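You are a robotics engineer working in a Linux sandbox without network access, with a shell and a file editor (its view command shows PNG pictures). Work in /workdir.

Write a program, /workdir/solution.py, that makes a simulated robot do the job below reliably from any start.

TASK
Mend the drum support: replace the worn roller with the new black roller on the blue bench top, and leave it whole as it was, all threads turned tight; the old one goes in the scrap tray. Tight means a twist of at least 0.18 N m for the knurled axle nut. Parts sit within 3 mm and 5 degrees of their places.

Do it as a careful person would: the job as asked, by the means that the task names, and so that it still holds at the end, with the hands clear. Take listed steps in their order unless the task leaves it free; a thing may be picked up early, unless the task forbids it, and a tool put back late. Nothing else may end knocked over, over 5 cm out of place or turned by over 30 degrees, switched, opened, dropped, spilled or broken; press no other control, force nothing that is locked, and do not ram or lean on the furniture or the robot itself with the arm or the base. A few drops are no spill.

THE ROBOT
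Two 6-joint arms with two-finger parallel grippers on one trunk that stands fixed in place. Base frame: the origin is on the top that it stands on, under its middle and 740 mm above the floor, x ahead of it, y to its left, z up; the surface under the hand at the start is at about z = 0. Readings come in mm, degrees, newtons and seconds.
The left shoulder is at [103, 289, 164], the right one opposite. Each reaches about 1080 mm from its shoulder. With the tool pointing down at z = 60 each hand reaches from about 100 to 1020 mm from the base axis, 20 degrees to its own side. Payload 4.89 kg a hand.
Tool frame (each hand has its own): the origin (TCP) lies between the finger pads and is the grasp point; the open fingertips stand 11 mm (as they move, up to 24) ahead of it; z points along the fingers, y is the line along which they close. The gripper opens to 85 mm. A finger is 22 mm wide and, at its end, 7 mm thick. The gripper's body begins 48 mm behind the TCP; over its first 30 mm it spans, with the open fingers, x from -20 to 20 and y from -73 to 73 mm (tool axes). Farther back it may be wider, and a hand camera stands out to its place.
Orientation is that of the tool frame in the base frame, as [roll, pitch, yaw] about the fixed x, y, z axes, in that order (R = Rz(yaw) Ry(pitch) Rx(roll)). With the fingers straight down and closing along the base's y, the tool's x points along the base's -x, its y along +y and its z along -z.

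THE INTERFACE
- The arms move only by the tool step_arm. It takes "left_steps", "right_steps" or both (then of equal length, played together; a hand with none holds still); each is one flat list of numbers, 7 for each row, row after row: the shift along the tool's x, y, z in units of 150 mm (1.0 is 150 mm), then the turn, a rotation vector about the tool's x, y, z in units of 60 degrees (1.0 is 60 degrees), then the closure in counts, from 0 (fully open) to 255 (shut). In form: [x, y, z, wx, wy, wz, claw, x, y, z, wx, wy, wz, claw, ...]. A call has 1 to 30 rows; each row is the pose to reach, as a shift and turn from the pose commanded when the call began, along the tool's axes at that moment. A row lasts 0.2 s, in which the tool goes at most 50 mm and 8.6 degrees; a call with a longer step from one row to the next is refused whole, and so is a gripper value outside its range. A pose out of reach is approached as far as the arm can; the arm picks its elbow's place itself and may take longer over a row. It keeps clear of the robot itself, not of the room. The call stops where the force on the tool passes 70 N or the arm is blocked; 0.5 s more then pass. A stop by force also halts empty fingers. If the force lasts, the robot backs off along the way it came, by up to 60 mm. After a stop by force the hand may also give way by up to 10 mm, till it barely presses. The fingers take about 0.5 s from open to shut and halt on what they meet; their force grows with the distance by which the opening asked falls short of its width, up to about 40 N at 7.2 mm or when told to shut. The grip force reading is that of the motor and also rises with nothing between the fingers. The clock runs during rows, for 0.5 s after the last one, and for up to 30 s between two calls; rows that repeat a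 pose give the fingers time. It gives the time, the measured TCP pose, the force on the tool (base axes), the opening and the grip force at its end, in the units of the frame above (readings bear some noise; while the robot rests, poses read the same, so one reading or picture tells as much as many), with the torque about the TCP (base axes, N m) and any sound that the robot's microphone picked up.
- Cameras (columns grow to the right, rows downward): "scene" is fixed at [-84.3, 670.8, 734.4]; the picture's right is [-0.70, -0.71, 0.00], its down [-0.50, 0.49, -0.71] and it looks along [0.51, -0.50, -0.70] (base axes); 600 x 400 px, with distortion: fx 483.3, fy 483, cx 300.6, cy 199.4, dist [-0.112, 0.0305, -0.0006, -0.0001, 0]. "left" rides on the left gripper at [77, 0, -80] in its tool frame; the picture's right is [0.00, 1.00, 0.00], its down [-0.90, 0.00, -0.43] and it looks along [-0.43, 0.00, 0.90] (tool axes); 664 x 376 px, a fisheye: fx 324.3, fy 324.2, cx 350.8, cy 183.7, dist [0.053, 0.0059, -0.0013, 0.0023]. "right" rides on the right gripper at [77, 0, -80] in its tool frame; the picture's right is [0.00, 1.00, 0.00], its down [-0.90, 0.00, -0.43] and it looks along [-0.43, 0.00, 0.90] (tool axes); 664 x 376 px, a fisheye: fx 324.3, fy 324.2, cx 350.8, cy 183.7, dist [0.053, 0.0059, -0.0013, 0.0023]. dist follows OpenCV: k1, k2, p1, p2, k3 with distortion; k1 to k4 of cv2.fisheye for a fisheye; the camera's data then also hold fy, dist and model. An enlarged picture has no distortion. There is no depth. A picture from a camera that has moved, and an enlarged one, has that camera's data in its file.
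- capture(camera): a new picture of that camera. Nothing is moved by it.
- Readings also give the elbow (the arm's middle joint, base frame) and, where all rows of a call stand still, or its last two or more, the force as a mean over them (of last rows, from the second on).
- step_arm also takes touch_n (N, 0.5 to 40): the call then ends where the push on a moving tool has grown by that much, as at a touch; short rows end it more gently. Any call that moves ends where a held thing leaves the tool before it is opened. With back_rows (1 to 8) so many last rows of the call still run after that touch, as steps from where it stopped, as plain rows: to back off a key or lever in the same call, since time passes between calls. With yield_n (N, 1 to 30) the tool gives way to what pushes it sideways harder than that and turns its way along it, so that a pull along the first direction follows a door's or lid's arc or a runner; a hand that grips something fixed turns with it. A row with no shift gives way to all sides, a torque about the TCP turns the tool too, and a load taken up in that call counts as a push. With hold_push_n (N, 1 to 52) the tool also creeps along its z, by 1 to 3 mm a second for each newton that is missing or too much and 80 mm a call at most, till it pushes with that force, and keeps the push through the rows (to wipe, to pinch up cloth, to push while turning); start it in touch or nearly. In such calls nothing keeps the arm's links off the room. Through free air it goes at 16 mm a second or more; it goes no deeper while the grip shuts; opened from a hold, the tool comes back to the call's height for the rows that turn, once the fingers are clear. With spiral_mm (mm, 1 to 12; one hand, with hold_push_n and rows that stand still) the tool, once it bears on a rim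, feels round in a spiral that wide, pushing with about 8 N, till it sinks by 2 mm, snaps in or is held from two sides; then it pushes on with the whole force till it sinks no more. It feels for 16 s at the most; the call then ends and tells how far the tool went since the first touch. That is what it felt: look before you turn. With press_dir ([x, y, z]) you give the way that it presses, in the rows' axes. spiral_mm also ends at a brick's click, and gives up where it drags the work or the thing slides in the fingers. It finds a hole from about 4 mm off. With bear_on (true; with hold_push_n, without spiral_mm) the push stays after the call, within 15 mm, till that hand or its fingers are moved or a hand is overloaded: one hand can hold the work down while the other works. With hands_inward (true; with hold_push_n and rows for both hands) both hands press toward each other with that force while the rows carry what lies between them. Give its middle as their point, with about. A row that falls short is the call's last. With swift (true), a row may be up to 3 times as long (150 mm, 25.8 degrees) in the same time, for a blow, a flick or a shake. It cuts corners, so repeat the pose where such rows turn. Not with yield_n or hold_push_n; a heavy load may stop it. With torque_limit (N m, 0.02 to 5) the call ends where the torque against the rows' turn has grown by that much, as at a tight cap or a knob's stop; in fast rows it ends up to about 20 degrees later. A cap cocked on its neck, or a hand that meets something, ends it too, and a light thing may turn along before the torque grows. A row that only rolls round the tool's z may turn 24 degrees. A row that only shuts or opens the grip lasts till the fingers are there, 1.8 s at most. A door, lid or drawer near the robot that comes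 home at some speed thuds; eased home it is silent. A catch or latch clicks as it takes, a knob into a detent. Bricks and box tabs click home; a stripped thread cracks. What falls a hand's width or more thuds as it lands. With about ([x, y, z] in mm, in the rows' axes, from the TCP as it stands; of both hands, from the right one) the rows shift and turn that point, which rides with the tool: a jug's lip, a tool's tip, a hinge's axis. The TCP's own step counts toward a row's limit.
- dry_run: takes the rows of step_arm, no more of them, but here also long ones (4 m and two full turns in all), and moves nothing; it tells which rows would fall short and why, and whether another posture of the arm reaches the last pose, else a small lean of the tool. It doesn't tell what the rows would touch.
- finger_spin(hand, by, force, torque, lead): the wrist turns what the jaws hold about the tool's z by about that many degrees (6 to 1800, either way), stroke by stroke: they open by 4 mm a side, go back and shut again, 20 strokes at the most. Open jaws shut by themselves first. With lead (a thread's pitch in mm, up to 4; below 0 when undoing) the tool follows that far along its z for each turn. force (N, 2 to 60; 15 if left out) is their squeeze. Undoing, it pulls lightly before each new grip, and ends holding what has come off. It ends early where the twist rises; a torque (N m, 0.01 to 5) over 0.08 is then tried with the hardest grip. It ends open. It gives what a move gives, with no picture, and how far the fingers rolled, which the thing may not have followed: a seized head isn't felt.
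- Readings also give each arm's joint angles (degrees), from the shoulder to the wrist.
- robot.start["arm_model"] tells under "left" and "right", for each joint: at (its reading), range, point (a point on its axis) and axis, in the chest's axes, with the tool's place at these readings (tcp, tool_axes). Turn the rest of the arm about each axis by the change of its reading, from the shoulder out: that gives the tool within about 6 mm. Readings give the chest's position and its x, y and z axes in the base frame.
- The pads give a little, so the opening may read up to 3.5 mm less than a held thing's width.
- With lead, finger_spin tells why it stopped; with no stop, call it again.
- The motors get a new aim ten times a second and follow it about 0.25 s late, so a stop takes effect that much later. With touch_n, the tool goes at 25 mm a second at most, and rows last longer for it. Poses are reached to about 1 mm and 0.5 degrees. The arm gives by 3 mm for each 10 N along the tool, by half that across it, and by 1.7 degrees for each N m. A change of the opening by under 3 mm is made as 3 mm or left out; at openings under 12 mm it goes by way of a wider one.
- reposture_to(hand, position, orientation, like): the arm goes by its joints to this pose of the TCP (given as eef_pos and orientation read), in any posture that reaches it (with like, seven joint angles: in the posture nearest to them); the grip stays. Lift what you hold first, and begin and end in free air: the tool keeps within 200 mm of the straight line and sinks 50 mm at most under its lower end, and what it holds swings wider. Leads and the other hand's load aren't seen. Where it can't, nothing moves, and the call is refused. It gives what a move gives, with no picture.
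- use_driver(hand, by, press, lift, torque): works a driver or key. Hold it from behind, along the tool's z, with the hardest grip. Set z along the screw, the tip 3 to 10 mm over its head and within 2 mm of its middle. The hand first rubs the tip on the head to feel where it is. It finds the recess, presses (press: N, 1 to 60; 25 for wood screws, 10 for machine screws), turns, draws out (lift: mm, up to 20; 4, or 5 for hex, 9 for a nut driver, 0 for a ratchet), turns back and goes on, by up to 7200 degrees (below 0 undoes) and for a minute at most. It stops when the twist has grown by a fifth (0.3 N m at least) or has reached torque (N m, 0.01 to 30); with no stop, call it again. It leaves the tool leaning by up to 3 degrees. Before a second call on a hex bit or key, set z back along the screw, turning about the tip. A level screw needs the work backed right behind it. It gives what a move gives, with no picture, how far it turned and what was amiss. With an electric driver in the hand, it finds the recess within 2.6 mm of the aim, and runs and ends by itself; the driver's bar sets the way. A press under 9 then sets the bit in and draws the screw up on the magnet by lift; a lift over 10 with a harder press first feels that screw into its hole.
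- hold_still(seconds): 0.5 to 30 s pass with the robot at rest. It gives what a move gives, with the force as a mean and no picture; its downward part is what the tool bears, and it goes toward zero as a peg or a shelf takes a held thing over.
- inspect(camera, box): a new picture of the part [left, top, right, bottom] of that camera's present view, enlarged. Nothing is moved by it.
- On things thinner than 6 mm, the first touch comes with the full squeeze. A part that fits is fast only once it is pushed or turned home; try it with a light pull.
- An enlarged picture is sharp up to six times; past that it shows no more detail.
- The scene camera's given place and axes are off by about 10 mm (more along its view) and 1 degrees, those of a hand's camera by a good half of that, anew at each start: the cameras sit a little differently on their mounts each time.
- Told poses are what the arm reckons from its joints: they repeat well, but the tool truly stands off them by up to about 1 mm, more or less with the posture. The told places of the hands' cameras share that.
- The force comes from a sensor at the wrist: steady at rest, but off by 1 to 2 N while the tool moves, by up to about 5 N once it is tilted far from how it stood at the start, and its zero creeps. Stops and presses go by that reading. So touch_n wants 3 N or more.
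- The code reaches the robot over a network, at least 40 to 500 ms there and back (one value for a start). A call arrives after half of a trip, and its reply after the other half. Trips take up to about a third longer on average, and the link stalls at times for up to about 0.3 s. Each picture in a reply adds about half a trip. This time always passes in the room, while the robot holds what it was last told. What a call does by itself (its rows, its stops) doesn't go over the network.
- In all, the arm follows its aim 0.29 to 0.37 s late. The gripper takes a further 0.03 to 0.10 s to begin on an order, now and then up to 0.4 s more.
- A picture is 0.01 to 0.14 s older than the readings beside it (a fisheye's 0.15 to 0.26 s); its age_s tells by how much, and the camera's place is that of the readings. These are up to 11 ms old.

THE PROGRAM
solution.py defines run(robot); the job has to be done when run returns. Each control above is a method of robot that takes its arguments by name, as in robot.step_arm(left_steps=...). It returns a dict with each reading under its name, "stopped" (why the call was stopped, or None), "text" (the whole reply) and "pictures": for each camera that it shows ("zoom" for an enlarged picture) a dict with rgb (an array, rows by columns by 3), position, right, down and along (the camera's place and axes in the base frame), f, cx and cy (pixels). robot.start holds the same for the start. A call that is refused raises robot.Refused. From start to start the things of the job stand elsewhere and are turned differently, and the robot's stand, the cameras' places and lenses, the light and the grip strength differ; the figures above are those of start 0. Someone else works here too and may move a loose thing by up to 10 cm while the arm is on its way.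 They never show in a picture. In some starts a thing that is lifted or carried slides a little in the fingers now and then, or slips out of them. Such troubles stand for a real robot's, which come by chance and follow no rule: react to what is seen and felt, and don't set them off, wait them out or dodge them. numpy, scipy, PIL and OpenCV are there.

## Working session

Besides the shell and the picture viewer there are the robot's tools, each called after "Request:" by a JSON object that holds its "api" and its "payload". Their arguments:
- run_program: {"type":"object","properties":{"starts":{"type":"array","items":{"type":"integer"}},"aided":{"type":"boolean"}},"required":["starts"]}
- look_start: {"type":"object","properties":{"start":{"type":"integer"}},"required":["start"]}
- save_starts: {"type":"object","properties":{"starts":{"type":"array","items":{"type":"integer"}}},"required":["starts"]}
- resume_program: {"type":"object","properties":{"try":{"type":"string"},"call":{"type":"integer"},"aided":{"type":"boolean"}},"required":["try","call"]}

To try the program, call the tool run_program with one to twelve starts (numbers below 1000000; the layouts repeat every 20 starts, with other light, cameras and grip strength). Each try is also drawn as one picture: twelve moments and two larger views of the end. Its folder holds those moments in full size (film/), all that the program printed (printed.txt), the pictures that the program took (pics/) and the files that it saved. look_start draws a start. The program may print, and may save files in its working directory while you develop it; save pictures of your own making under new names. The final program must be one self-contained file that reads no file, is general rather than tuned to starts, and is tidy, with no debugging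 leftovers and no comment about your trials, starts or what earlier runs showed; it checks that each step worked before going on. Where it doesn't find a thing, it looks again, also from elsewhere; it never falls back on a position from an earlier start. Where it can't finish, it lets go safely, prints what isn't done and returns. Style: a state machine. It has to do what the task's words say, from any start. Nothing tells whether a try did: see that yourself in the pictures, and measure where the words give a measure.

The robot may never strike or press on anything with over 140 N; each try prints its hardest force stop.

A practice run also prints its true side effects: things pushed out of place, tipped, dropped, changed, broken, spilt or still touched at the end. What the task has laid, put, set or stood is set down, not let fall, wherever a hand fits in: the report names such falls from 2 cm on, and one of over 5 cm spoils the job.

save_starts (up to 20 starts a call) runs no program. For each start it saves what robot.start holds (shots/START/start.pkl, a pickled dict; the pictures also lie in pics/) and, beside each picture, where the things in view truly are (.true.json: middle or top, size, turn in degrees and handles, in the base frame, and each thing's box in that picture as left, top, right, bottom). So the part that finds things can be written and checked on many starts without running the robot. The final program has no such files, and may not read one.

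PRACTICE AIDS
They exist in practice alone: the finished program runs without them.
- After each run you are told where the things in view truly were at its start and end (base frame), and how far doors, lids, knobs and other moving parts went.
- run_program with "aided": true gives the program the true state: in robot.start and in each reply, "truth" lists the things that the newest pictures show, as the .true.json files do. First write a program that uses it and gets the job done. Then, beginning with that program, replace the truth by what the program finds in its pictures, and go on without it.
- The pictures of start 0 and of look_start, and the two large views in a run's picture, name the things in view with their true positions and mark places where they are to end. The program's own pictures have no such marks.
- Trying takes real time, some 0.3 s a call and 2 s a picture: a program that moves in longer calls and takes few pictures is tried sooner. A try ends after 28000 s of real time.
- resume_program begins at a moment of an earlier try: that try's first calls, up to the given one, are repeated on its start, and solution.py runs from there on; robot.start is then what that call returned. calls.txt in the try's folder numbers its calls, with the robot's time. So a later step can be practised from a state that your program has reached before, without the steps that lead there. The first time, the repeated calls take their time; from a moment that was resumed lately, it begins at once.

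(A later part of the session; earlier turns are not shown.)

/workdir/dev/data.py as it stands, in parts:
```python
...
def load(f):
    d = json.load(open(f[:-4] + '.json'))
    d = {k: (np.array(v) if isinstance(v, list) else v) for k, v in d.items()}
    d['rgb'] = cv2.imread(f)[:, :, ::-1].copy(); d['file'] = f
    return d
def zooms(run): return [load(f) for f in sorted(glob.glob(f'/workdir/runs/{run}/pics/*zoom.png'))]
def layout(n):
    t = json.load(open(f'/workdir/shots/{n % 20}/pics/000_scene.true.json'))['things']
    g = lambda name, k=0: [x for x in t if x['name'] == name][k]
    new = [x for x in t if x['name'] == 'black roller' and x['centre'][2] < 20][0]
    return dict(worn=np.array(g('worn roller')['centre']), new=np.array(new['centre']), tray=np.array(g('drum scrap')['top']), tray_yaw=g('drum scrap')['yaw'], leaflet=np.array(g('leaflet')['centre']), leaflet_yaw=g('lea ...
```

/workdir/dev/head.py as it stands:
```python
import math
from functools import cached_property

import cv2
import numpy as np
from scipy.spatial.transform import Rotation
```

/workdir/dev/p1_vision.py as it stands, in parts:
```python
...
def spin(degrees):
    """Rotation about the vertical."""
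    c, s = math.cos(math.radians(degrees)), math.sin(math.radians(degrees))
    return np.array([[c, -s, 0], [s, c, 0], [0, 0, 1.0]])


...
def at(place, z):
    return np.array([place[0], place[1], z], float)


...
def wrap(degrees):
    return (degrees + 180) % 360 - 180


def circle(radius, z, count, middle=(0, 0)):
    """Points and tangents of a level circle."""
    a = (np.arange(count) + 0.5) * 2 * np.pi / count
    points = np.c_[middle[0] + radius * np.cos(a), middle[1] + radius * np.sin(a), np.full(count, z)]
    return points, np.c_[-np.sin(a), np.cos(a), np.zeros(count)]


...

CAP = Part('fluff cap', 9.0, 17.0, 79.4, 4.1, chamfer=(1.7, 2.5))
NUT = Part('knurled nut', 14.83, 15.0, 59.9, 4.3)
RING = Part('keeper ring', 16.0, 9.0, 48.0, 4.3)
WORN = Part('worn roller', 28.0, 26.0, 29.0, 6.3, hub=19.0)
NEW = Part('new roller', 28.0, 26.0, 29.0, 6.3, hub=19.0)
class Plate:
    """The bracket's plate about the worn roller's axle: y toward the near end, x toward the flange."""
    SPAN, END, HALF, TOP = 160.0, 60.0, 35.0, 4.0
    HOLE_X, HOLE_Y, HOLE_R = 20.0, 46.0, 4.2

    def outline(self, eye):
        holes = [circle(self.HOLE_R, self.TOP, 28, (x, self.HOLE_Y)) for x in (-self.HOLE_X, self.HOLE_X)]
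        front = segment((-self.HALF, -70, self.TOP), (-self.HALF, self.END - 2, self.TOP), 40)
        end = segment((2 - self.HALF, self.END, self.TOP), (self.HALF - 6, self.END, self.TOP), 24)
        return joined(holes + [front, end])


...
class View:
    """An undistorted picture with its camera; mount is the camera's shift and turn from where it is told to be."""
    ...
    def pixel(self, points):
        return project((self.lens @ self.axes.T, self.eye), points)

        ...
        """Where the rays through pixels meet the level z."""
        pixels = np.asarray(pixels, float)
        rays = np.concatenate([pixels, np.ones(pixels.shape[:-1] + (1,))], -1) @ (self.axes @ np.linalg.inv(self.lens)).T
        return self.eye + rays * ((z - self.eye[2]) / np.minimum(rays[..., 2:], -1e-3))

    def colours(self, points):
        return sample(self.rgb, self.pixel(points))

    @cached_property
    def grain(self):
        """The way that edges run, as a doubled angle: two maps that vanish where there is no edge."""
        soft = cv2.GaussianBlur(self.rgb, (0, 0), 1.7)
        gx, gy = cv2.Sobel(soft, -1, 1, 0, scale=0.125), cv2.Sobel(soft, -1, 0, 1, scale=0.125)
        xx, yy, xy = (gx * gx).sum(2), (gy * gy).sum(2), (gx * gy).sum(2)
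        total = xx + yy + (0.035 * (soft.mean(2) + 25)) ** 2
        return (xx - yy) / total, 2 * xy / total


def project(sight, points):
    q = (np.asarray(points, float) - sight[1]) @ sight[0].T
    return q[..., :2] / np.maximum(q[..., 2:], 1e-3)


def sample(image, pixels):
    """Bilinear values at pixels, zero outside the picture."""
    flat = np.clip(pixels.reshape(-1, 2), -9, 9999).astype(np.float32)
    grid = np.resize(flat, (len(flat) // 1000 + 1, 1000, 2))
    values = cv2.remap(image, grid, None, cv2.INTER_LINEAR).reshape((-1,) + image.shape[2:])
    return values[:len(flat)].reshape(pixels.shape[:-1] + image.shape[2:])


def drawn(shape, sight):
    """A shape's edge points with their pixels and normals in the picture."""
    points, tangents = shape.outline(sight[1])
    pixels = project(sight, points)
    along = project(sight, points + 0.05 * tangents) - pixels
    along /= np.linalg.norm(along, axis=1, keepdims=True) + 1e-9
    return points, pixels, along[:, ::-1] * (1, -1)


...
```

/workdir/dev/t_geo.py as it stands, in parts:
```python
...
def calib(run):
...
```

```bash
cd /workdir; cat dev/base.py; cat dev/t_geo.py; cat dev/data.py; cat dev/mont.py; cat dev/e11.py; nproc
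```

```text
import math, pickle, time
import numpy as np, cv2
from scipy.spatial.transform import Rotation as Rot

def down(yaw=0.0, tilt=0.0):
    return (Rot.from_euler('z', yaw, degrees=True) * Rot.from_matrix(np.diag([-1., 1, -1])) * Rot.from_euler('y', tilt, degrees=True))

class Arm:
    def __init__(s, robot, side):
        s.r, s.side = robot, side
        s.last = robot.start
        s.claw = 0
        s.sync()
    def sync(s): s.cp, s.cR = s.p, s.R
    @property
    def p(s): return np.array(s.last[s.side + '_eef_pos'], float)
    @property
    def R(s): return Rot.from_euler('xyz', s.last[s.side + '_orientation'], degrees=True)
    @property
    def f(s): return np.array(s.last[s.side + '_ft_force'], float)
    @property
    def gap(s): return s.last[s.side + '_finger_gap']
    @property
    def j6(s): return s.last[s.side + '_joint angles'][6]
    def call(s, rows, **kw):
        s.last = s.r.step_arm(**{s.side + '_steps': [float(v) for r in rows for v in r]}, **kw)
        r = np.array(rows[-1], float)
        s.cp, s.cR = s.cp + s.cR.apply(r[:3] * 150), s.cR * Rot.from_rotvec(np.radians(r[3:6] * 60))
        if s.last['stopped'] or 'short by' in s.last['text'] or 'hold_push_n' in kw or 'yield_n' in kw: s.sync()
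        return s.last
    def move(s, p=None, R=None, claw=None, step=40., hold=1, **kw):
        p = s.cp if p is None else np.array(p, float)
        R = s.cR if R is None else R
        if claw is not None: s.claw = claw
        while True:
            d = s.cR.inv().apply(p - s.cp)
            w = np.degrees((s.cR.inv() * R).as_rotvec())
            n = max(1, math.ceil(np.linalg.norm(d) / step), math.ceil(np.linalg.norm(w) / 8.0))
            m = min(n, 30 - hold)
            rows = [[*(d * k / n / 150), *(w * k / n / 60), s.claw] for k in range(1, m + 1)]
            rows += [rows[-1]] * hold
            s.call(rows, **kw)
            if m == n or s.last['stopped']: return s.last
    def roll(s, deg, dz=0., rate=23., **kw):
        n = math.ceil(abs(deg) / rate)
        return s.call([[0, 0, dz * k / n / 150, 0, 0, deg * k / n / 60, s.claw] for k in range(1, n + 1)], **kw)
    def grip(s, claw, n=1):
        s.claw = claw
        return s.call([[0, 0, 0, 0, 0, 0, claw]] * n)
    def show(s, tag=''):
        l = s.last
        print(tag, 't', l['time'], 'p', l[s.side + '_eef_pos'], 'e', np.round(s.p - s.cp, 1), 'o', l[s.side + '_orientation'], 'F', l[s.side + '_ft_force'], 'T', l[s.side + '_wrist_torque'], 'gap', s.gap, 'gf', l[s.side + '_grasp_force'], 'j6', s.j6, (l['stopped'] or '')[:100].replace('the force on the tool changed by as much as was asked; the commanded pose no', 'TOUCH'), extra(l))
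def truth(robot, cam='left', names=None, box=None):
    r = robot.inspect(camera=cam, box=box) if box else robot.capture(camera=cam)
    print('    ', '; '.join('%s %s y%d t%d' % (t['name'].split()[-1], [int(v) for v in t['centre']], t['yaw'], t.get('tilt')) for t in r.get('truth', [])
        if t['name'] not in ('leaflet', 'drum scrap', 'scrap tray') and not (abs(t['centre'][1] - OTHER[1]) < 5 and abs(t['centre'][0] - OTHER[0]) < 5)))
    return r
def extra(r):
    return ' | '.join(l for l in r['text'].split('\n') if not l.startswith(('left_', 'right_', 'chest', 'time', 'left joints', 'right joints', 'stopped')))
def claw_for(gap): return float(np.clip(255 * (85 - gap) / 85 , 0, 255))
OTHER = (252, -10)
exec(open('head.py').read()); exec(open('p1_vision.py').read())
from data import *
np.set_printoptions(precision=2, suppress=True, linewidth=200)
runs=['011_start1','011_start7','011_start12','011_start16']+['012_start%d'%i for i in (2,23,24,25,26,33,34,39)]
PL=Plate()
def calib(run):
    L=layout(int(run.split('start')[1]))
    views=[View(p,np.zeros(6)) for p in zooms(run)[2:6]]
    items=[(v,s) for v in views for s in (PL,CAP)]
    def sights(x): return [v.sight(at(x[6:8],0 if s is PL else CAP.seat),spin(x[8]),x[:6]) for v,s in items]
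    x0=np.r_[np.zeros(6),L['worn'][:2],0]
    sh=[best_shift(v,s,g,60) for (v,s),g in zip(items,sights(x0))]
    x,q=fit(x0,[6,6,6,1,1,1,15,15,5],items,sights,[s[0] for s in sh],(10,7,4,3,2.5))
    return x,q,items,sights,sh,L
if __name__=='__main__':
  cal={}
  for run in runs:
    x,q,items,sights,sh,L=calib(run); cal[run]=(x,items,sights)
    print(run,x[:6],x[6:8]-L['worn'][:2],round(x[8],2),np.array(q),np.array([s[1] for s in sh]))
  # joint geometry adjustment
  from scipy.optimize import least_squares
  names=[(PL,'END'),(PL,'HALF'),(PL,'TOP'),(PL,'HOLE_X'),(PL,'HOLE_Y'),(PL,'HOLE_R'),(CAP,'radius'),(CAP,'seat'),(CAP,'c0'),(CAP,'c1'),(CAP,'height')]
  def setg(g):
    for (o,n),v in zip(names,g):
        if n=='c0': o.chamfer=(v,o.chamfer[1])
        elif n=='c1': o.chamfer=(o.chamfer[0],v)
        else: setattr(o,n,v)
  g=np.array([PL.END,PL.HALF,PL.TOP,PL.HOLE_X,PL.HOLE_Y,PL.HOLE_R,9,CAP.seat,*CAP.chamfer,17.])
  for it,reach in enumerate((10,10,7,5,4,3,3,3)):
    H=np.diag([.01,.01,.01,.01,.01,.01,1e4,1e4,.1,.1,1e3]); b=np.zeros(len(g)); blocks=[]; rs=[]
    for run,(x,items,sights) in cal.items():
        setg(g); marks=[]
        for (v,s),sg in zip(items,sights(x)):
            P,px,n=drawn(s,sg); o,w=edges_near(v,px,n,reach); marks.append((px+o[:,None]*n,n,w))
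        def mis(x,g):
            setg(g); out=[]
            for (v,s),sg,m in zip(items,sights(x),marks):
                px=drawn(s,sg)[1]
                if len(px)!=len(m[0]): px=px[np.argmin(np.linalg.norm(px[None]-m[0][:,None],axis=2),1)]
                out.append(np.sum((px-m[0])*m[1],1))
            return np.concatenate(out)
        r=mis(x,g); w=np.concatenate([m[2] for m in marks])/(1+(r/(0.4*reach))**2)**2
        Jx=np.array([mis(x+1e-4*d,g)-r for d in np.eye(9)]).T/1e-4; Jg=np.array([mis(x,g+1e-4*d)-r for d in np.eye(len(g))]).T/1e-4
        ok=(np.abs(Jx).max(1)<200)&(np.abs(Jg).max(1)<200); w=w*ok
        A=Jx.T*w@Jx+np.eye(9)*.05; B=Jx.T*w@Jg; Ai=np.linalg.inv(A)
        H+=Jg.T*w@Jg-B.T@Ai@B; b+=Jg.T*w@r-B.T@Ai@(Jx.T*w@r); blocks.append((x,Ai,B,Jx.T*w@r)); rs.append(np.sqrt((w*r*r).sum()/w.sum()))
    dg=-np.linalg.solve(H,b); g=g+dg
    for x,Ai,B,c in blocks: x-=Ai@(c+B@dg)
    print(g,np.mean(rs))
  setg(g)
  for run,(x,items,sights) in cal.items(): print(run,x[:6],x[6:8]-layout(int(run.split('start')[1]))['worn'][:2],round(x[8],2))
  ims=[]
  x,items,sights=cal['012_start25']
  for (v,s),sg in zip(items,sights(x)):
      if s is PL: ims.append(v.rgb[:,:,::-1].astype('u1').copy())
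      for p in drawn(s,sg)[1]: cv2.circle(ims[-1],tuple(np.round(p*16).astype(int)),12,(0,255,0),-1,cv2.LINE_AA,4)
  cv2.imwrite('../tmp/m.png',np.hstack(ims[1:3]))
import json, glob, cv2, numpy as np
def load(f):
    d = json.load(open(f[:-4] + '.json'))
    d = {k: (np.array(v) if isinstance(v, list) else v) for k, v in d.items()}
    d['rgb'] = cv2.imread(f)[:, :, ::-1].copy(); d['file'] = f
    return d
def zooms(run): return [load(f) for f in sorted(glob.glob(f'/workdir/runs/{run}/pics/*zoom.png'))]
def layout(n):
    t = json.load(open(f'/workdir/shots/{n % 20}/pics/000_scene.true.json'))['things']
    g = lambda name, k=0: [x for x in t if x['name'] == name][k]
    new = [x for x in t if x['name'] == 'black roller' and x['centre'][2] < 20][0]
    return dict(worn=np.array(g('worn roller')['centre']), new=np.array(new['centre']), tray=np.array(g('drum scrap')['top']), tray_yaw=g('drum scrap')['yaw'], leaflet=np.array(g('leaflet')['centre']), leaflet_yaw=g('leaflet')['yaw'])
import sys, cv2, numpy as np, os
# mont.py out cols scale files...
out, cols, sc = sys.argv[1], int(sys.argv[2]), float(sys.argv[3])
ims = []
for f in sys.argv[4:]:
    im = cv2.imread(f); im = cv2.resize(im, None, fx=sc, fy=sc, interpolation=cv2.INTER_AREA)
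    parts = f.split('/')
    tag = (parts[-3].replace('start', 's') + ' ' if len(parts) > 2 else '') + parts[-1][:-4]
    cv2.putText(im, tag, (3, 14), 0, 0.45, (0, 255, 0), 1); ims.append(im)
h = max(i.shape[0] for i in ims); w = max(i.shape[1] for i in ims)
rows = (len(ims) + cols - 1) // cols
M = np.zeros((rows * h, cols * w, 3), np.uint8)
for k, im in enumerate(ims): M[k // cols * h:k // cols * h + im.shape[0], k % cols * w:k % cols * w + im.shape[1]] = im
cv2.imwrite(out, M)
def run(robot):
    L = Arm(robot, 'left'); R = Arm(robot, 'right')
    A = np.array([t for t in robot.start['truth'] if t['name'] == 'worn roller'][0]['centre']); A[2] = 0
    up = lambda z, P=A: P + [0, 0, z]
    D = down(0)
    pic = robot.start['pictures']['left']
    def look(h, v=0, cam='left'):
        f, cx, cy = pic['f'], pic['cx'], pic['cy']
        box = [max(0, cx - h * f), max(0, cy + (v - h) * f), min(664, cx + h * f), min(376, cy + (v + h) * f)]
        r = robot.inspect(camera=cam, box=[int(b) for b in box])
    R.move([R.p[0], R.p[1], 400], D); R.move([380, -300, 400], D)
    L.last = R.last
    L.move([L.p[0], L.p[1], 400], D)
    L.move([350, 190, 380], down(0, 12)); look(0.8)
    L.move([340, -40, 380], down(0, 12)); look(0.8)
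    L.move(up(220), D); look(0.4)
    L.move(up(135), D); look(0.4)
    L.move(up(135), down(80)); look(0.4)
    L.move(up(135), D)
    L.move(up(135), down(-100)); look(0.4)
    if A[0] == 352 and A[1] == 50 and abs(robot.start['left_eef_pos'][0] - 546.6) < 3:
        L.move(up(330), D); L.move([380, 250, 330], D)
        R.move([380, -150, 370], down(90)); R.move([380, -150, 370], down(90, -64.5)); look(0.4, cam='right'); L.show()
        L.move([380, 250, 330], down(90)); look(0.4, cam='right'); L.show()
        L.grip(claw_for(30)); look(0.4, cam='right'); L.show()
2
```

```bash
cd /workdir; python dev/mont.py tmp/m.png 4 0.6 runs/012_start{2,23,24,25}/pics/*zoom.png 2>&1 | tail -1; ls runs/012_start2/pics; python - <<'E'
import sys; sys.path.insert(0,'dev')
from data import *
for n in range(20):
    L=layout(n); print(n, L['worn'][:2], L['new'][:2], L['tray'][:2], L['tray_yaw'], L['leaflet'][:2], L['leaflet_yaw'])
E
python dev/mont.py tmp/m.png 4 0.6 $(for s in 2 23 24 25; do ls runs/012_start$s/pics/*zoom.png | head -2; done)
```

```text
000_left.json
000_left.png
000_right.json
000_right.png
000_scene.json
000_scene.png
006_zoom.json
006_zoom.png
008_zoom.json
008_zoom.png
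010_zoom.json
010_zoom.png
013_zoom.json
013_zoom.png
015_zoom.json
015_zoom.png
019_zoom.json
019_zoom.png
026_zoom.json
026_zoom.png
029_zoom.json
029_zoom.png
031_zoom.json
031_zoom.png
0 [252. 150.] [327. 314.] [ 158. -222.] -60.0 [510. 183.] -89.0
1 [252. 150.] [228. 384.] [ 349. -211.] -62.0 [456. 131.] -75.0
2 [352.  50.] [370. 249.] [ 226. -297.] -94.0 [ 596. -108.] -89.0
3 [302.  50.] [172.  27.] [ 433. -287.] -64.0 [473.  71.] -92.0
4 [252. 150.] [208. 282.] [ 343. -217.] -51.0 [459. 121.] -89.0
5 [352. 100.] [295. 327.] [ 340. -250.] -60.0 [595.   7.] -90.0
6 [352. 100.] [251. -32.] [ 442. -280.] -83.0 [609. 108.] -87.0
7 [252.   0.] [283. 141.] [ 235. -360.] -78.0 [498.  16.] -78.0
8 [352.  50.] [363. 242.] [ 316. -273.] -78.0 [615.  -6.] -90.0
9 [252. 100.] [260. 253.] [ 321. -291.] -125.0 [439.  89.] -92.0
10 [352.  50.] [201. 124.] [ 355. -335.] -107.0 [584.  33.] -86.0
11 [352. 150.] [177. 206.] [ 386. -199.] -81.0 [554. 183.] -104.0
12 [202. 150.] [266. 319.] [ 104. -205.] -80.0 [437.  16.] -104.0
13 [352. 100.] [512. 208.] [ 272. -282.] -95.0 [579. -67.] -86.0
14 [252. 100.] [393. 227.] [ 183. -255.] -71.0 [490. -90.] -79.0
15 [302. 150.] [328. 270.] [ 343. -185.] -66.0 [584. 193.] -87.0
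16 [352. 150.] [328. 322.] [ 379. -173.] -68.0 [616.  38.] -89.0
17 [352.  50.] [208. 195.] [ 262. -327.] -90.0 [570. -51.] -83.0
18 [352. 100.] [246. 104.] [ 248. -243.] -95.0 [541.  57.] -87.0
19 [252. 150.] [ 92. 241.] [ 157. -197.] -95.0 [494. -64.] -84.0
```

View /workdir/tmp/m.png

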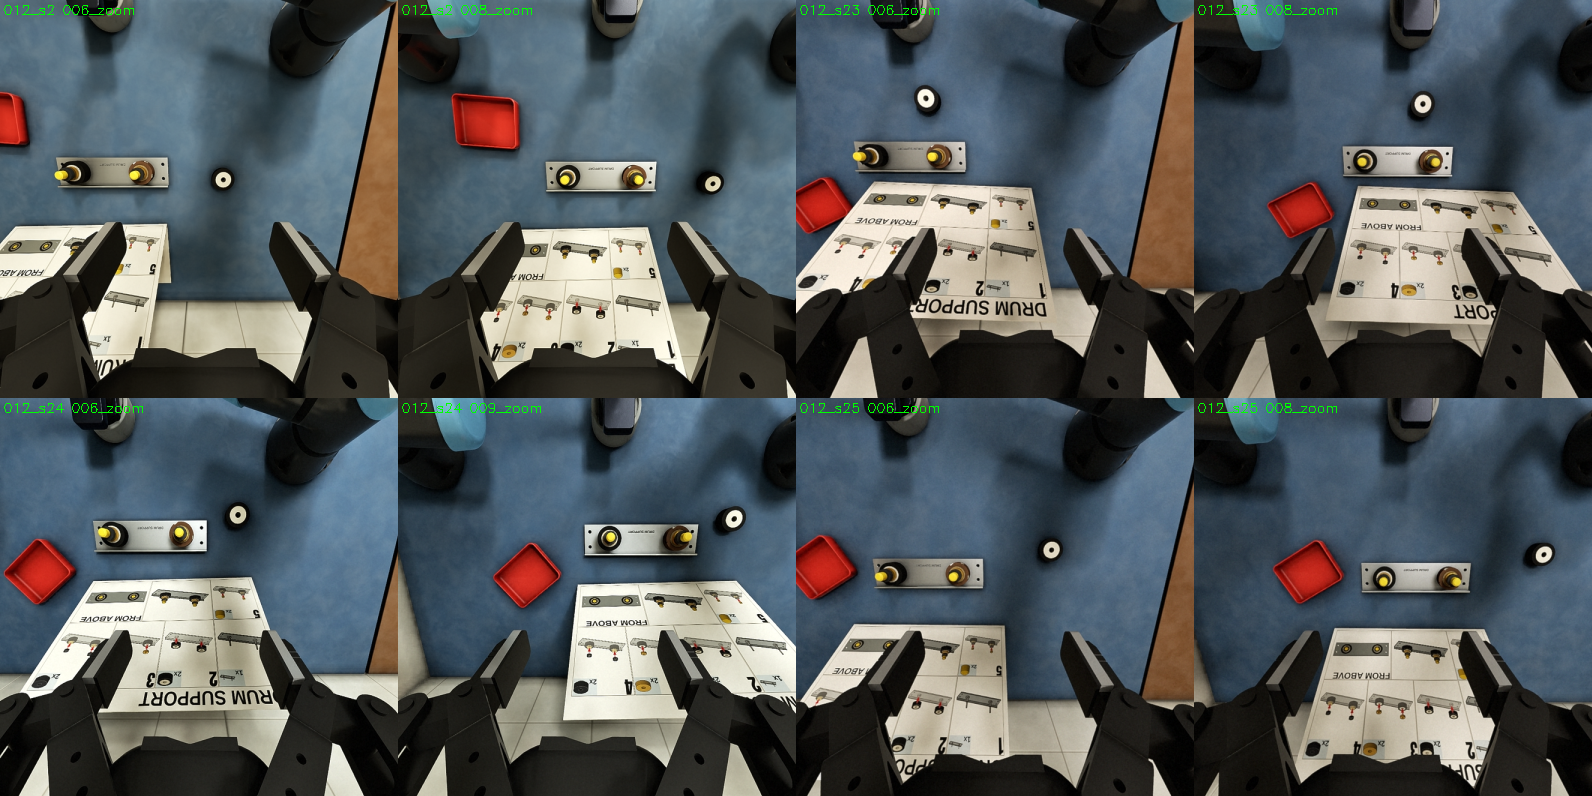

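```bash
cd /workdir; ls runs/007_start0/pics runs/003_start0/pics runs/008_start0/pics runs/010_start0/pics | grep -v json | tr '\n' ' '; python dev/mont.py tmp/m.png 5 0.5 $(ls runs/007_start0/pics/*zoom.png | head -15)
```

```text
runs/003_start0/pics: 000_left.png 000_right.png 000_scene.png 022_zoom.png 033_left.png 035_zoom.png 043_left.png 044_zoom.png 047_zoom.png 054_left.png  runs/007_start0/pics: 073_zoom.png 080_zoom.png 084_zoom.png 090_zoom.png 097_zoom.png 100_zoom.png 106_zoom.png 113_zoom.png 117_zoom.png 120_zoom.png 125_zoom.png 128_zoom.png  runs/008_start0/pics: 129_zoom.png 136_zoom.png 144_zoom.png 149_zoom.png 158_zoom.png 160_left.png 165_left.png 171_left.png 177_left.png 182_left.png 188_left.png  runs/010_start0/pics: 220_left.png 236_zoom.png 256_left.png 271_zoom.png 273_left.png 282_left.png 286_zoom.png 
```

View /workdir/tmp/m.png

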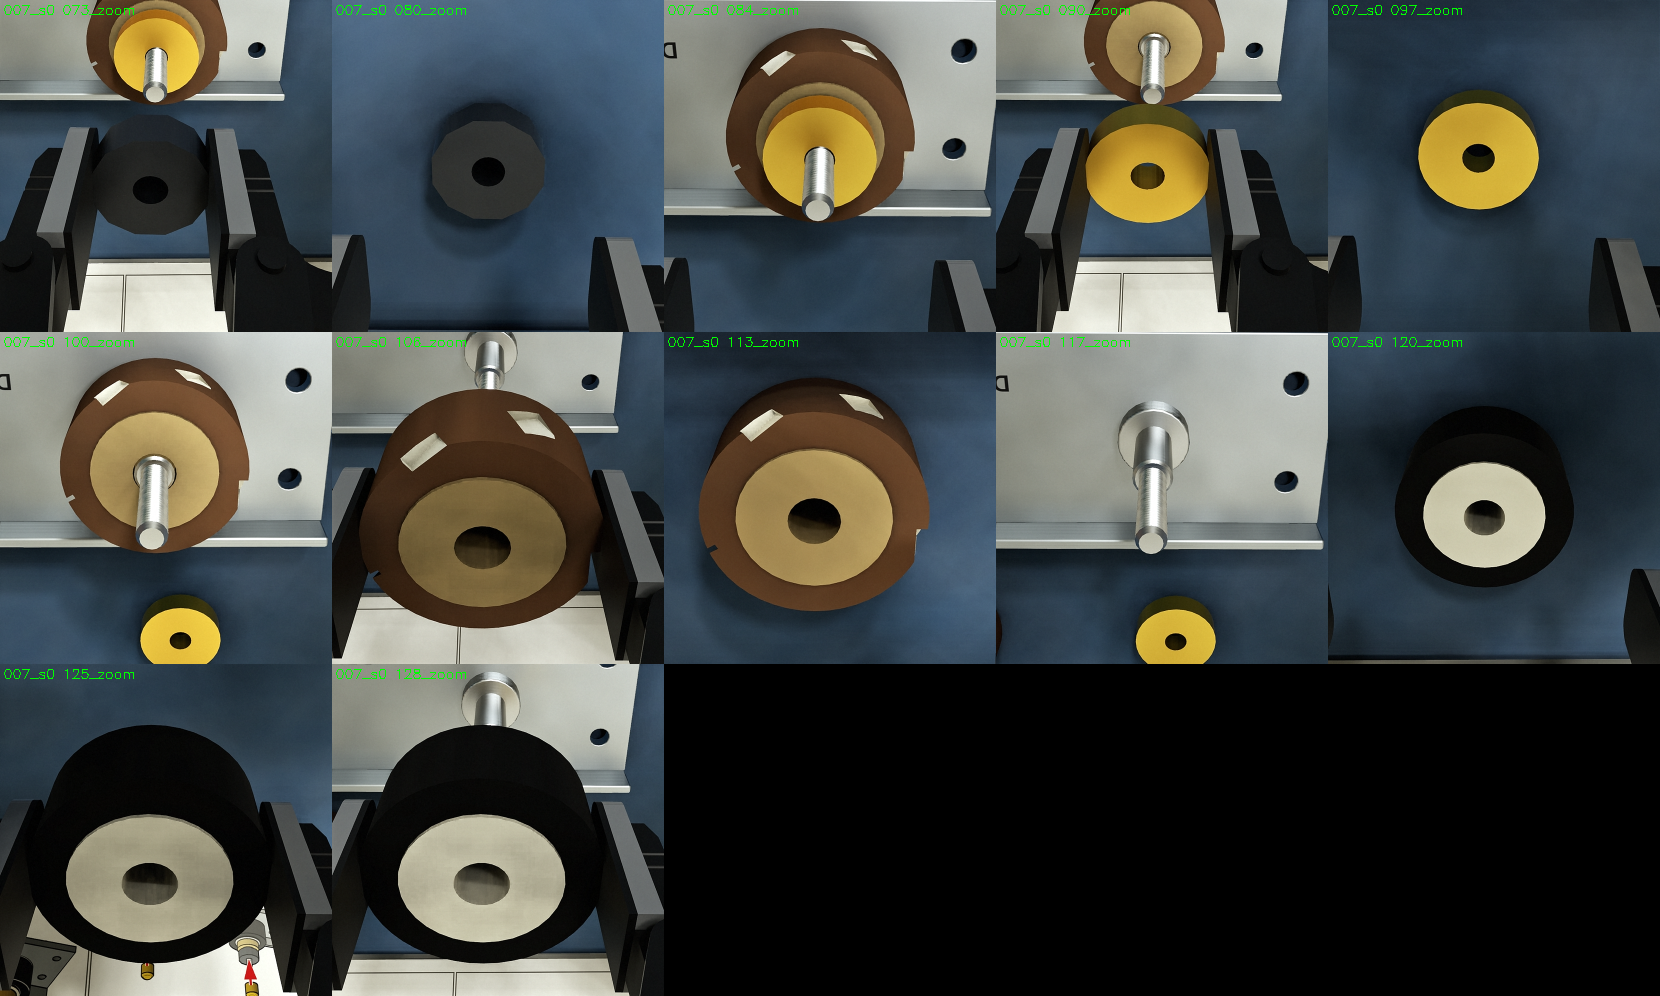

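```bash
cd /workdir/dev; cat > t_col.py <<'E'
exec(open('head.py').read()); exec(open('p1_vision.py').read())
from data import *
np.set_printoptions(precision=2, suppress=True, linewidth=220)
runs=['011_start1','011_start7','011_start12','011_start16']+['012_start%d'%i for i in (2,23,24,25,26,33,34,39)]
import t_geo
for run in runs:
    x,q,items,sights,sh,L=t_geo.calib(run)
    Z=[View(p,x[:6]) for p in zooms(run)[:6]]
    A=at(x[6:8],0)
    def c(v,P): return np.median(v.colours(P),0).astype(int)
    v=Z[0]; w=Z[1]; n=Z[2]
    print(run[4:].ljust(8),'bench',c(v,circle(90,0,30,A[:2]+[-60,0])[0]),c(n,circle(20,0,30,A[:2]+[-20,90])[0]),'plate',c(v,circle(15,8,30,A[:2]+[0,-80])[0]),c(n,circle(8,8,30,A[:2]+[0,-55])[0]),'cap',c(v,circle(3,88,30,A)[0]),'tyre',c(v,circle(24,42,30,A)[0]),'nut',c(n,circle(12.5,67.4,30,A)[0]),'hub',c(v,circle(12,26,30,L['new'])[0]),'blk',c(v,circle(24,26,30,L['new'])[0]),'red',c(w,circle(30,4,30,L['tray'])[0]))
E
sed -i 's/SPAN, END, HALF, TOP = 160.0, 60.0, 35.0, 4.0/SPAN, END, HALF, TOP = 160.0, 60.0, 35.0, 7.8/; s/HOLE_X, HOLE_Y, HOLE_R = 20.0, 46.0, 4.2/HOLE_X, HOLE_Y, HOLE_R = 18.05, 47.1, 4.16/; s/9.0, 17.0, 79.4, 4.1, chamfer=(1.7, 2.5)/9.05, 17.0, 79.4, 4.1, chamfer=(1.95, 3.0)/' p1_vision.py; python t_col.py; python - <<'E'
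import pickle
s=pickle.load(open('/workdir/shots/0/start.pkl','rb'))
print(s.keys()); print(s['arm_model']['left'])
for n in range(20):
    s=pickle.load(open(f'/workdir/shots/{n}/start.pkl','rb')); print(n, s['right_eef_pos'], s['right_joint angles'][0], s['left_eef_pos'], end=' | ')
E
grep -h "commanded" /workdir/runs/00[3-9]*/printed.txt | cut -c1-400 | sort | uniq | head -3
```

```text
start1   bench [70 83 93] [ 79  93 110] plate [193 177 163] [202 185 169] cap [254 235  70] tyre [92 55 32] nut [74 64 56] hub [254 238 219] blk [33 28 24] red [213  45  32]
start7   bench [100 130 160] [105 138 169] plate [171 173 165] [185 187 182] cap [254 254  82] tyre [132  94  63] nut [70 70 64] hub [254 254 254] blk [46 46 44] red [202  48  37]
start12  bench [67 79 90] [ 74 102 127] plate [150 155 147] [164 170 162] cap [215 196  47] tyre [43 28 14] nut [55 57 52] hub [201 200 177] blk [13 16 14] red [209  55  44]
start16  bench [57 71 84] [29 40 46] plate [137 134 118] [138 134 117] cap [227 203  45] tyre [69 43 22] nut [40 38 30] hub [214 206 182] blk [15 14  9] red [188  39  26]
start2   bench [ 97 124 139] [ 93 116 132] plate [158 154 132] [172 168 146] cap [254 243  59] tyre [115  76  44] nut [62 59 46] hub [232 225 195] blk [19 16 10] red [199  44  29]
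start23  bench [ 86 104 121] [ 76  97 117] plate [145 140 126] [147 141 128] cap [252 226  54] tyre [100  66  39] nut [50 47 39] hub [253 249 231] blk [31 28 25] red [187  35  24]
start24  bench [62 85 98] [49 68 84] plate [191 195 186] [148 149 138] cap [254 247  77] tyre [105  73  47] nut [50 49 41] hub [208 203 173] blk [8 8 6] red [202  43  31]
start25  bench [ 77  99 120] [58 76 92] plate [145 141 128] [148 144 130] cap [246 221  50] tyre [93 60 37] nut [49 47 39] hub [222 214 192] blk [16 16 12] red [191  37  26]
start26  bench [ 87 110 131] [62 80 97] plate [160 153 139] [156 148 135] cap [254 237  56] tyre [107  69  42] nut [53 50 42] hub [254 253 235] blk [27 25 21] red [204  40  28]
start33  bench [106 130 145] [ 78  96 108] plate [183 176 155] [179 171 150] cap [249 240  64] tyre [125  84  48] nut [68 62 49] hub [224 211 179] blk [17 18 14] red [221  58  40]
start34  bench [57 77 97] [ 66  92 118] plate [144 149 146] [130 134 129] cap [231 213  54] tyre [81 56 35] nut [41 44 39] hub [199 196 178] blk [8 9 9] red [196  41  32]
start39  bench [67 80 98] [54 70 88] plate [185 182 176] [154 150 141] cap [254 234  67] tyre [97 63 41] nut [52 49 44] hub [180 167 138] blk [9 9 7] red [219  55  46]
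dict_keys(['stopped', 'text', 'time', 'left_eef_pos', 'left_orientation', 'left_ft_force', 'left_wrist_torque', 'left_finger_gap', 'left_grasp_force', 'left_joint angles', 'left_elbow', 'right_eef_pos', 'right_orientation', 'right_ft_force', 'right_wrist_torque', 'right_finger_gap', 'right_grasp_force', 'right_joint angles', 'right_elbow', 'chest position', 'chest axes', 'pictures', 'arm_model'])
{'at': [-18.27, -17.92, 0.0, 102.89, 85.15, 90.01, -18.17], 'range': [[-170.0, 170.0], [-95.0, 112.0], [0.0, 0.0], [2.0, 164.0], [-66.0, 273.0], [-170.0, 170.0], [-175.0, 175.0]], 'point': [[60.0, 420.0, 0.0], [103.3, 289.0, 0.0], [103.3, 289.0, 0.0], [-62.0, 372.4, 404.4], [308.8, 494.8, 438.8], [348.6, 374.2, 438.8], [443.9, 405.6, 339.1]], 'axis': [[0.0, 0.0, -1.0], [-0.3135, 0.9496, 0.0], [0.0, 0.0, 0.0], [-0.3135, 0.9496, 0.0], [0.3135, -0.9496, 0.0], [0.9496, 0.3135, 0.0032], [-0.003, -0.0012, 1.0]], 'slides': [False, False, False, False, False, False, False], 'tcp': [444.3, 405.8, 197.1], 'tool_axes': [[-1.0, -0.0016, -0.003], [-0.0016, 1.0, 0.0011], [0.003, 0.0012, -1.0]]}
0 [549.0, -114.6, 342.9] 18.5 [444.1, 405.8, 361.0] | 1 [560.4, -29.6, 331.1] 25.8 [488.1, 407.0, 353.1] | 2 [556.0, -247.8, 340.5] 4.4 [546.6, 125.7, 316.1] | 3 [507.6, -394.2, 322.7] -14.0 [552.5, 95.3, 314.0] | 4 [557.5, -63.7, 312.1] 23.0 [587.2, 434.4, 338.0] | 5 [543.4, -138.3, 312.5] 16.3 [483.2, 285.3, 289.4] | 6 [632.4, -312.1, 322.2] -2.6 [545.5, 130.7, 286.7] | 7 [588.2, -516.6, 310.9] -24.8 [560.1, 36.7, 339.4] | 8 [522.2, -205.0, 330.7] 9.7 [542.5, 143.6, 258.8] | 9 [538.3, -160.4, 312.8] 14.2 [518.3, 215.0, 354.2] | 10 [641.8, -391.3, 255.3] -10.4 [546.5, 126.7, 323.3] | 11 [552.7, -97.3, 322.8] 20.1 [547.1, 335.7, 275.5] | 12 [472.7, -49.4, 296.8] 28.0 [421.5, 370.0, 314.4] | 13 [501.6,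 -251.0, 263.4] 4.5 [493.9, 265.1, 287.0] | 14 [528.7, -187.2, 274.8] 11.6 [521.5, 207.7, 333.9] | 15 [548.5, -114.8, 255.2] 18.5 [527.7, 356.7, 289.0] | 16 [548.6, -117.1, 280.3] 18.3 [533.9, 413.0, 317.6] | 17 [611.3, -282.2, 257.8] 0.5 [651.5, 238.4, 299.9] | 18 [532.2, -177.0, 338.8] 12.6 [535.5, 168.8, 308.9] | 19 [555.6, -81.7, 342.5] 21.4 [505.2, 441.2, 357.2] | down t 114.9 p [150.8, 70.5, 26.2] e [0. 0. 0.] o [179.9, -0.2, -179.9] F [-0.1, 0.0, 1.1] T [-0.02, -0.05, 0.0] gap 28.9 gf 40.0 j6 53.7 stopped in row 7 (left hand): the force on the tool changed by as much as was asked; the commanded pose now lies on the row's line, as far along as the tool got 
down t 135.0 p [339.6, 159.4, 26.2] e [0. 0. 0.] o [180.0, 0.4, -179.9] F [0.0, -0.2, 0.8] T [0.03, -0.01, -0.01] gap 31.9 gf 39.1 j6 22.7 stopped in row 6 (left hand): the force on the tool changed by as much as was asked; the commanded pose now lies on the row's line, as far along as the tool got 
down t 155.3 p [339.8, 60.1, 29.2] e [0. 0. 0.] o [-179.9, -0.3, 179.6] F [-0.1, -0.3, 1.1] T [0.09, 0.0, 0.01] gap 56.0 gf 39.9 j6 34.6 stopped in row 5 (left hand): the force on the tool changed by as much as was asked; the commanded pose now lies on the row's line, as far along as the tool got 
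```

```bash
cd /workdir; python dev/mont.py tmp/m.png 3 0.9 shots/{0,7,12}/pics/000_scene.png; ls runs/012_start2 runs/012_start2/film
```

```text
runs/012_start2:
calls.txt
film
film.png
pics
printed.txt
solution.py

runs/012_start2/film:
00_0s.png
01_7s.png
02_7s.png
03_13s.png
04_19s.png
05_19s.png
06_27s.png
07_27s.png
08_32s.png
09_38s.png
10_38s.png
11_40s.png
```

View /workdir/tmp/m.png

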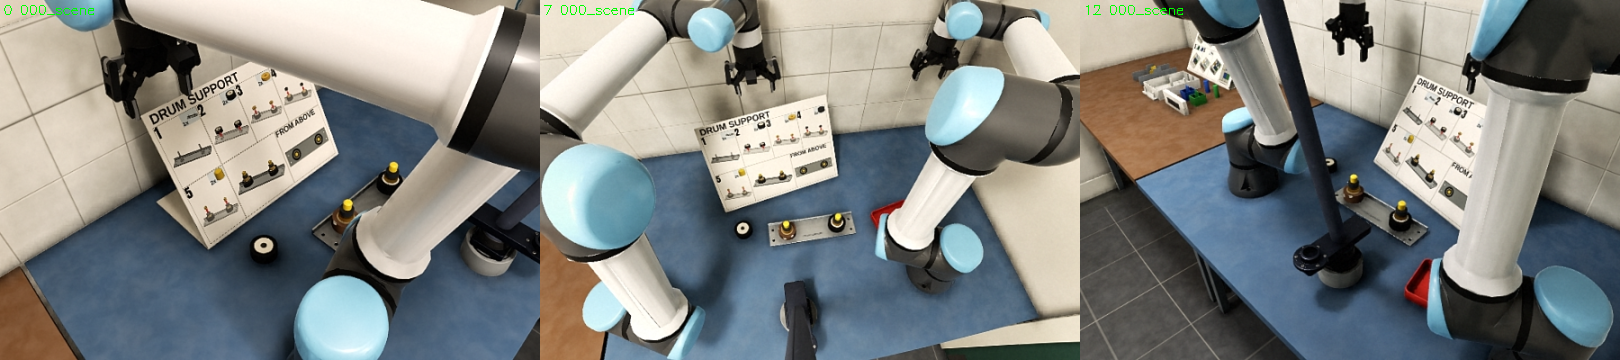

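```bash
cd /workdir/dev; python - <<'E'
s=open('p1_vision.py').read()
s=s.replace('''    @cached_property
    def grain(self):''','''    @cached_property
    def kinds(self):
        """For each kind of colour a map: 1 where the picture has it, else -1."""
        r, g, b = np.moveaxis(np.log(self.rgb + 10), 2, 0)
        blue = b - r > 0.12
        light = self.rgb.mean(2) / (np.percentile(self.rgb.mean(2)[blue], 60) if blue.any() else 90)
        red = r - g > 0.8
        yellow = (g - b > 0.72) & (r - g < 0.45)
        brown = (r - g > 0.21) & ~(red | yellow | blue)
        plain = ~(blue | red | yellow | brown)
        masks = dict(blue=blue, red=red, yellow=yellow, brown=brown, pale=plain & (light > 0.95),
                     grey=plain & (light > 0.25) & (light < 0.95), dark=(plain & (light < 0.6)) | (light < 0.2))
        return {kind: 2 * mask.astype(np.float32) - 1 for kind, mask in masks.items()}

    @cached_property
    def grain(self):''')
s=s.replace('''def drawn(shape, sight):''','''def evidence(views, kind, points):
    """From -1 to 1: whether the pictures show that colour at points ("not blue": any other); 0 if they can't tell."""
    sign = -1 if kind.startswith('not ') else 1
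    total, seen = 0, 0
    for view in views:
        pixels = view.pixel(points)
        shown = sample(np.ones_like(view.kinds['dark']), pixels) * view.unhidden(points)
        total, seen = total + shown * sample(view.kinds[kind.split()[-1]], pixels), seen + shown
    return sign * total / np.maximum(seen, 1)


def scan(views, probes, middle, reach, step, yaws=(0,)):
    """The place within reach of middle, the turn and the score (up to 1) at which probes suit the pictures best."""
    count = int(reach / step)
    margin = int(max(np.linalg.norm(points, axis=1).max() for _, _, points in probes) / step) + 1
    ticks = step * np.arange(-count - margin, count + margin + 1)
    x, y = np.meshgrid(middle[0] + ticks, middle[1] + ticks, indexing='ij')
    layers = [cv2.GaussianBlur(evidence(views, kind, np.dstack([x, y, 0 * x + z])).astype(np.float32), (0, 0), 0.7)
              for kind, z, _ in probes]
    size = 2 * count + 1
    scores = np.zeros((len(yaws), size, size), np.float32)
    for score, yaw in zip(scores, yaws):
        for layer, (_, _, points) in zip(layers, probes):
            for i, j in np.round(points @ spin(yaw)[:2, :2].T / step).astype(int) + margin:
                score += layer[i:i + size, j:j + size] / len(points) / len(probes)
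    best = np.array(np.unravel_index(scores.argmax(), scores.shape))
    top = np.argwhere(scores > scores.max() - 0.02)
    k, i, j = top[(np.abs(top - best) <= 4).all(1)].mean(0)
    return at(middle, 0) + step * np.array([i - count, j - count, 0]), np.interp(k, range(len(yaws)), yaws), scores.max()


def drawn(shape, sight):''')
open('p1_vision.py','w').write(s)
E
python - <<'E'
import sys; sys.path.insert(0,'/workdir/dev')
from data import *
p=zooms('012_start25')[0]; print({k:v for k,v in p.items() if k!='rgb'})
E
```

```text
{'position': array([291.2, 190.4, 474.5]), 'right': array([-0.0011,  1.    ,  0.0046]), 'down': array([ 9.724e-01, -1.000e-04,  2.336e-01]), 'along': array([ 0.2336,  0.0047, -0.9723]), 'f': 298.0, 'cx': 332.4, 'cy': 324.9, 'age_s': 0.195, 'file': '/workdir/runs/012_start25/pics/006_zoom.png'}
```

```bash
cd /workdir/dev; python - <<'E'
s=open('p1_vision.py').read()
s=s.replace(" * view.unhidden(points)","")
s+='''

# ---------------------------------------------------------------- colour patterns: (kind, height, points) about a thing's middle

def round_about(radius, count=12):
    return circle(radius, 0, count)[0][:, :2]


def lattice(xs, ys):
    return np.array([(x, y) for x in xs for y in ys], float)


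def frame(x, y):
    return np.vstack([lattice((-x, x), np.linspace(-y, y, 6)), lattice(np.linspace(-x, x, 6), (-y, y))])


BRACKET_PATTERN = [
    ('pale', 8, lattice((-27, 0, 27), (-132, -30, 0, 30, 132))),
    ('not blue', 8, frame(30, 135)),
    ('blue', 8, np.vstack([lattice((-44, 48), (-130, -30, 0, 30, 130)), lattice((-20, 0, 20), (-148, 148))]))]
TRAY_PATTERN = [('red', 28, frame(64, 49)), ('red', 28, frame(30, 20)), ('not red', 28, frame(78, 63))]
LEAFLET_PATTERN = [
    ('blue', 0, lattice((-8,), np.linspace(-200, 200, 21))),
    ('pale', 8, lattice((6,), np.linspace(-200, 200, 21))),
    ('not blue', 40, lattice((29,), (-202, -190, 190, 202))),
    ('not pale', 15, lattice((11,), (-240, -222, 222, 240)))]
PATTERNS = {
    CAP: [('yellow', 13, round_about(4)), ('not yellow', 9, round_about(15)), ('blue', 0, round_about(28))],
    NUT: [('grey', 15, round_about(10)), ('not blue', 8, round_about(12)), ('blue', 8, round_about(24))],
    RING: [('yellow', 9, round_about(11)), ('not yellow', 9, round_about(1.5)), ('blue', 4, round_about(25))],
    WORN: [('brown', 26, round_about(24)), ('not dark', 26, round_about(13)), ('not brown', 13, round_about(42))],
    NEW: [('pale', 26, round_about(12)), ('dark', 26, round_about(24)), ('blue', 13, round_about(44))]}
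'''
open('p1_vision.py','w').write(s)
E
cat > t_scan.py <<'E'
exec(open('head.py').read()); exec(open('p1_vision.py').read())
from data import *
import time
np.set_printoptions(precision=1, suppress=True, linewidth=220)
runs=['011_start1','011_start7','011_start12','011_start16']+['012_start%d'%i for i in (2,23,24,25,26,33,34,39)]
import t_geo
for run in runs:
    x,q,items,sights,sh,L=t_geo.calib(run)
    V=[View(p,x[:6]) for p in zooms(run)[:2]]
    t=time.time(); out=[]
    def best(P,mid,reach,step,yaws=(0,)): 
        rs=[scan([v],P,mid,reach,step,yaws) for v in V]
        return max(rs,key=lambda r:r[2]),[round(float(r[2]),2) for r in rs]
    (p,y,s),a=best(BRACKET_PATTERN,(300,50),350,4,np.arange(-90,90,3.)); out+=['br',(p-L['worn'])[:2]+[0,80],round(y,1),a]
    (p,y,s),a=best(TRAY_PATTERN,(300,-100),450,4,np.arange(-90,90,5.)); out+=['tray',p[:2]-L['tray'][:2],round(wrap(2*(y-L['tray_yaw']))/2,1),a]
    (p,y,s),a=best(PATTERNS[NEW],(300,100),400,3); out+=['new',(p-L['new'])[:2],a]
    p,y,s=scan(V,LEAFLET_PATTERN,(450,50),350,4,np.arange(-40,41,2.)); ty=L['leaflet_yaw']+90; out+=['leaf',(spin(ty).T@(p-L['leaflet']))[:2]+[96.5,0],round(y-ty,1),round(float(s),2)]
    print(run[4:].ljust(8),*out,round(time.time()-t,1))
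E
python t_scan.py
```

```text
start1   br [0. 0.] 0.0 [0.97, 0.98] tray [-1.  1.] -3.0 [0.88, 0.92] new [ 0. -2.] [0.93, 0.93] leaf [-1.29 -1.75] -1.0 0.96 0.4
start7   br [ 2. -2.] 0.0 [0.77, 0.91] tray [-3.  4.] -2.0 [0.41, 0.94] new [ 2. -5.] [0.79, 0.85] leaf [-0.85 -5.89] 0.0 0.97 0.4
start12  br [2. 0.] 0.0 [0.9, 0.95] tray [ 0. -1.] 0.0 [0.82, 0.94] new [-0.5 -3. ] [0.92, 0.79] leaf [-0.52 -3.58] 0.0 0.97 0.4
start16  br [2. 0.] 0.0 [0.89, 0.94] tray [1. 1.] -2.0 [0.89, 0.95] new [0.5 0. ] [0.89, 0.85] leaf [-1.45  3.71] -0.5 0.79 0.4
start2   br [ 0. -2.] 0.0 [0.85, 0.94] tray [0. 1.] 4.0 [0.41, 0.93] new [-1. -2.] [0.97, 0.9] leaf [-1.52 -0.29] -1.0 0.92 0.4
start23  br [0. 0.] 0.0 [0.88, 0.95] tray [-5.  3.] -1.0 [0.74, 0.93] new [-1.  1.] [0.92, 0.9] leaf [-2.54 -0.46] 0.0 0.97 0.4
start24  br [0. 0.] 0.0 [0.94, 0.94] tray [1. 1.] 1.0 [0.86, 0.94] new [ 0.5 -2. ] [0.96, 0.85] leaf [-0.54 -1.31] 1.0 0.97 0.4
start25  br [0. 0.] 0.0 [0.9, 0.95] tray [0. 2.] 2.5 [0.77, 0.92] new [-1. -2.] [0.93, 0.86] leaf [-2.5  1. ] 0.0 0.99 0.4
start26  br [2. 2.] 0.0 [0.92, 0.94] tray [0. 4.] 0.5 [0.78, 0.92] new [2.5 1.5] [0.9, 0.88] leaf [0.72 0.35] 0.0 0.95 0.4
start33  br [0. 0.] 0.0 [0.9, 0.95] tray [0. 4.] 0.0 [0.59, 0.91] new [-3.5  0. ] [0.91, 0.7] leaf [-5.02 -3.93] 0.0 0.98 0.4
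start34  br [ 4. -2.] 0.0 [0.91, 0.95] tray [ 1. -1.] 1.0 [0.59, 0.95] new [-1.5 -2.5] [0.92, 0.92] leaf [-1.93 -3.28] -1.0 0.97 0.4
start39  br [0. 0.] 0.0 [0.97, 0.95] tray [-1.  1.] 0.0 [0.78, 0.94] new [4. 0.] [0.89, 0.9] leaf [-4.42 -3.47] -2.0 0.96 0.4
```

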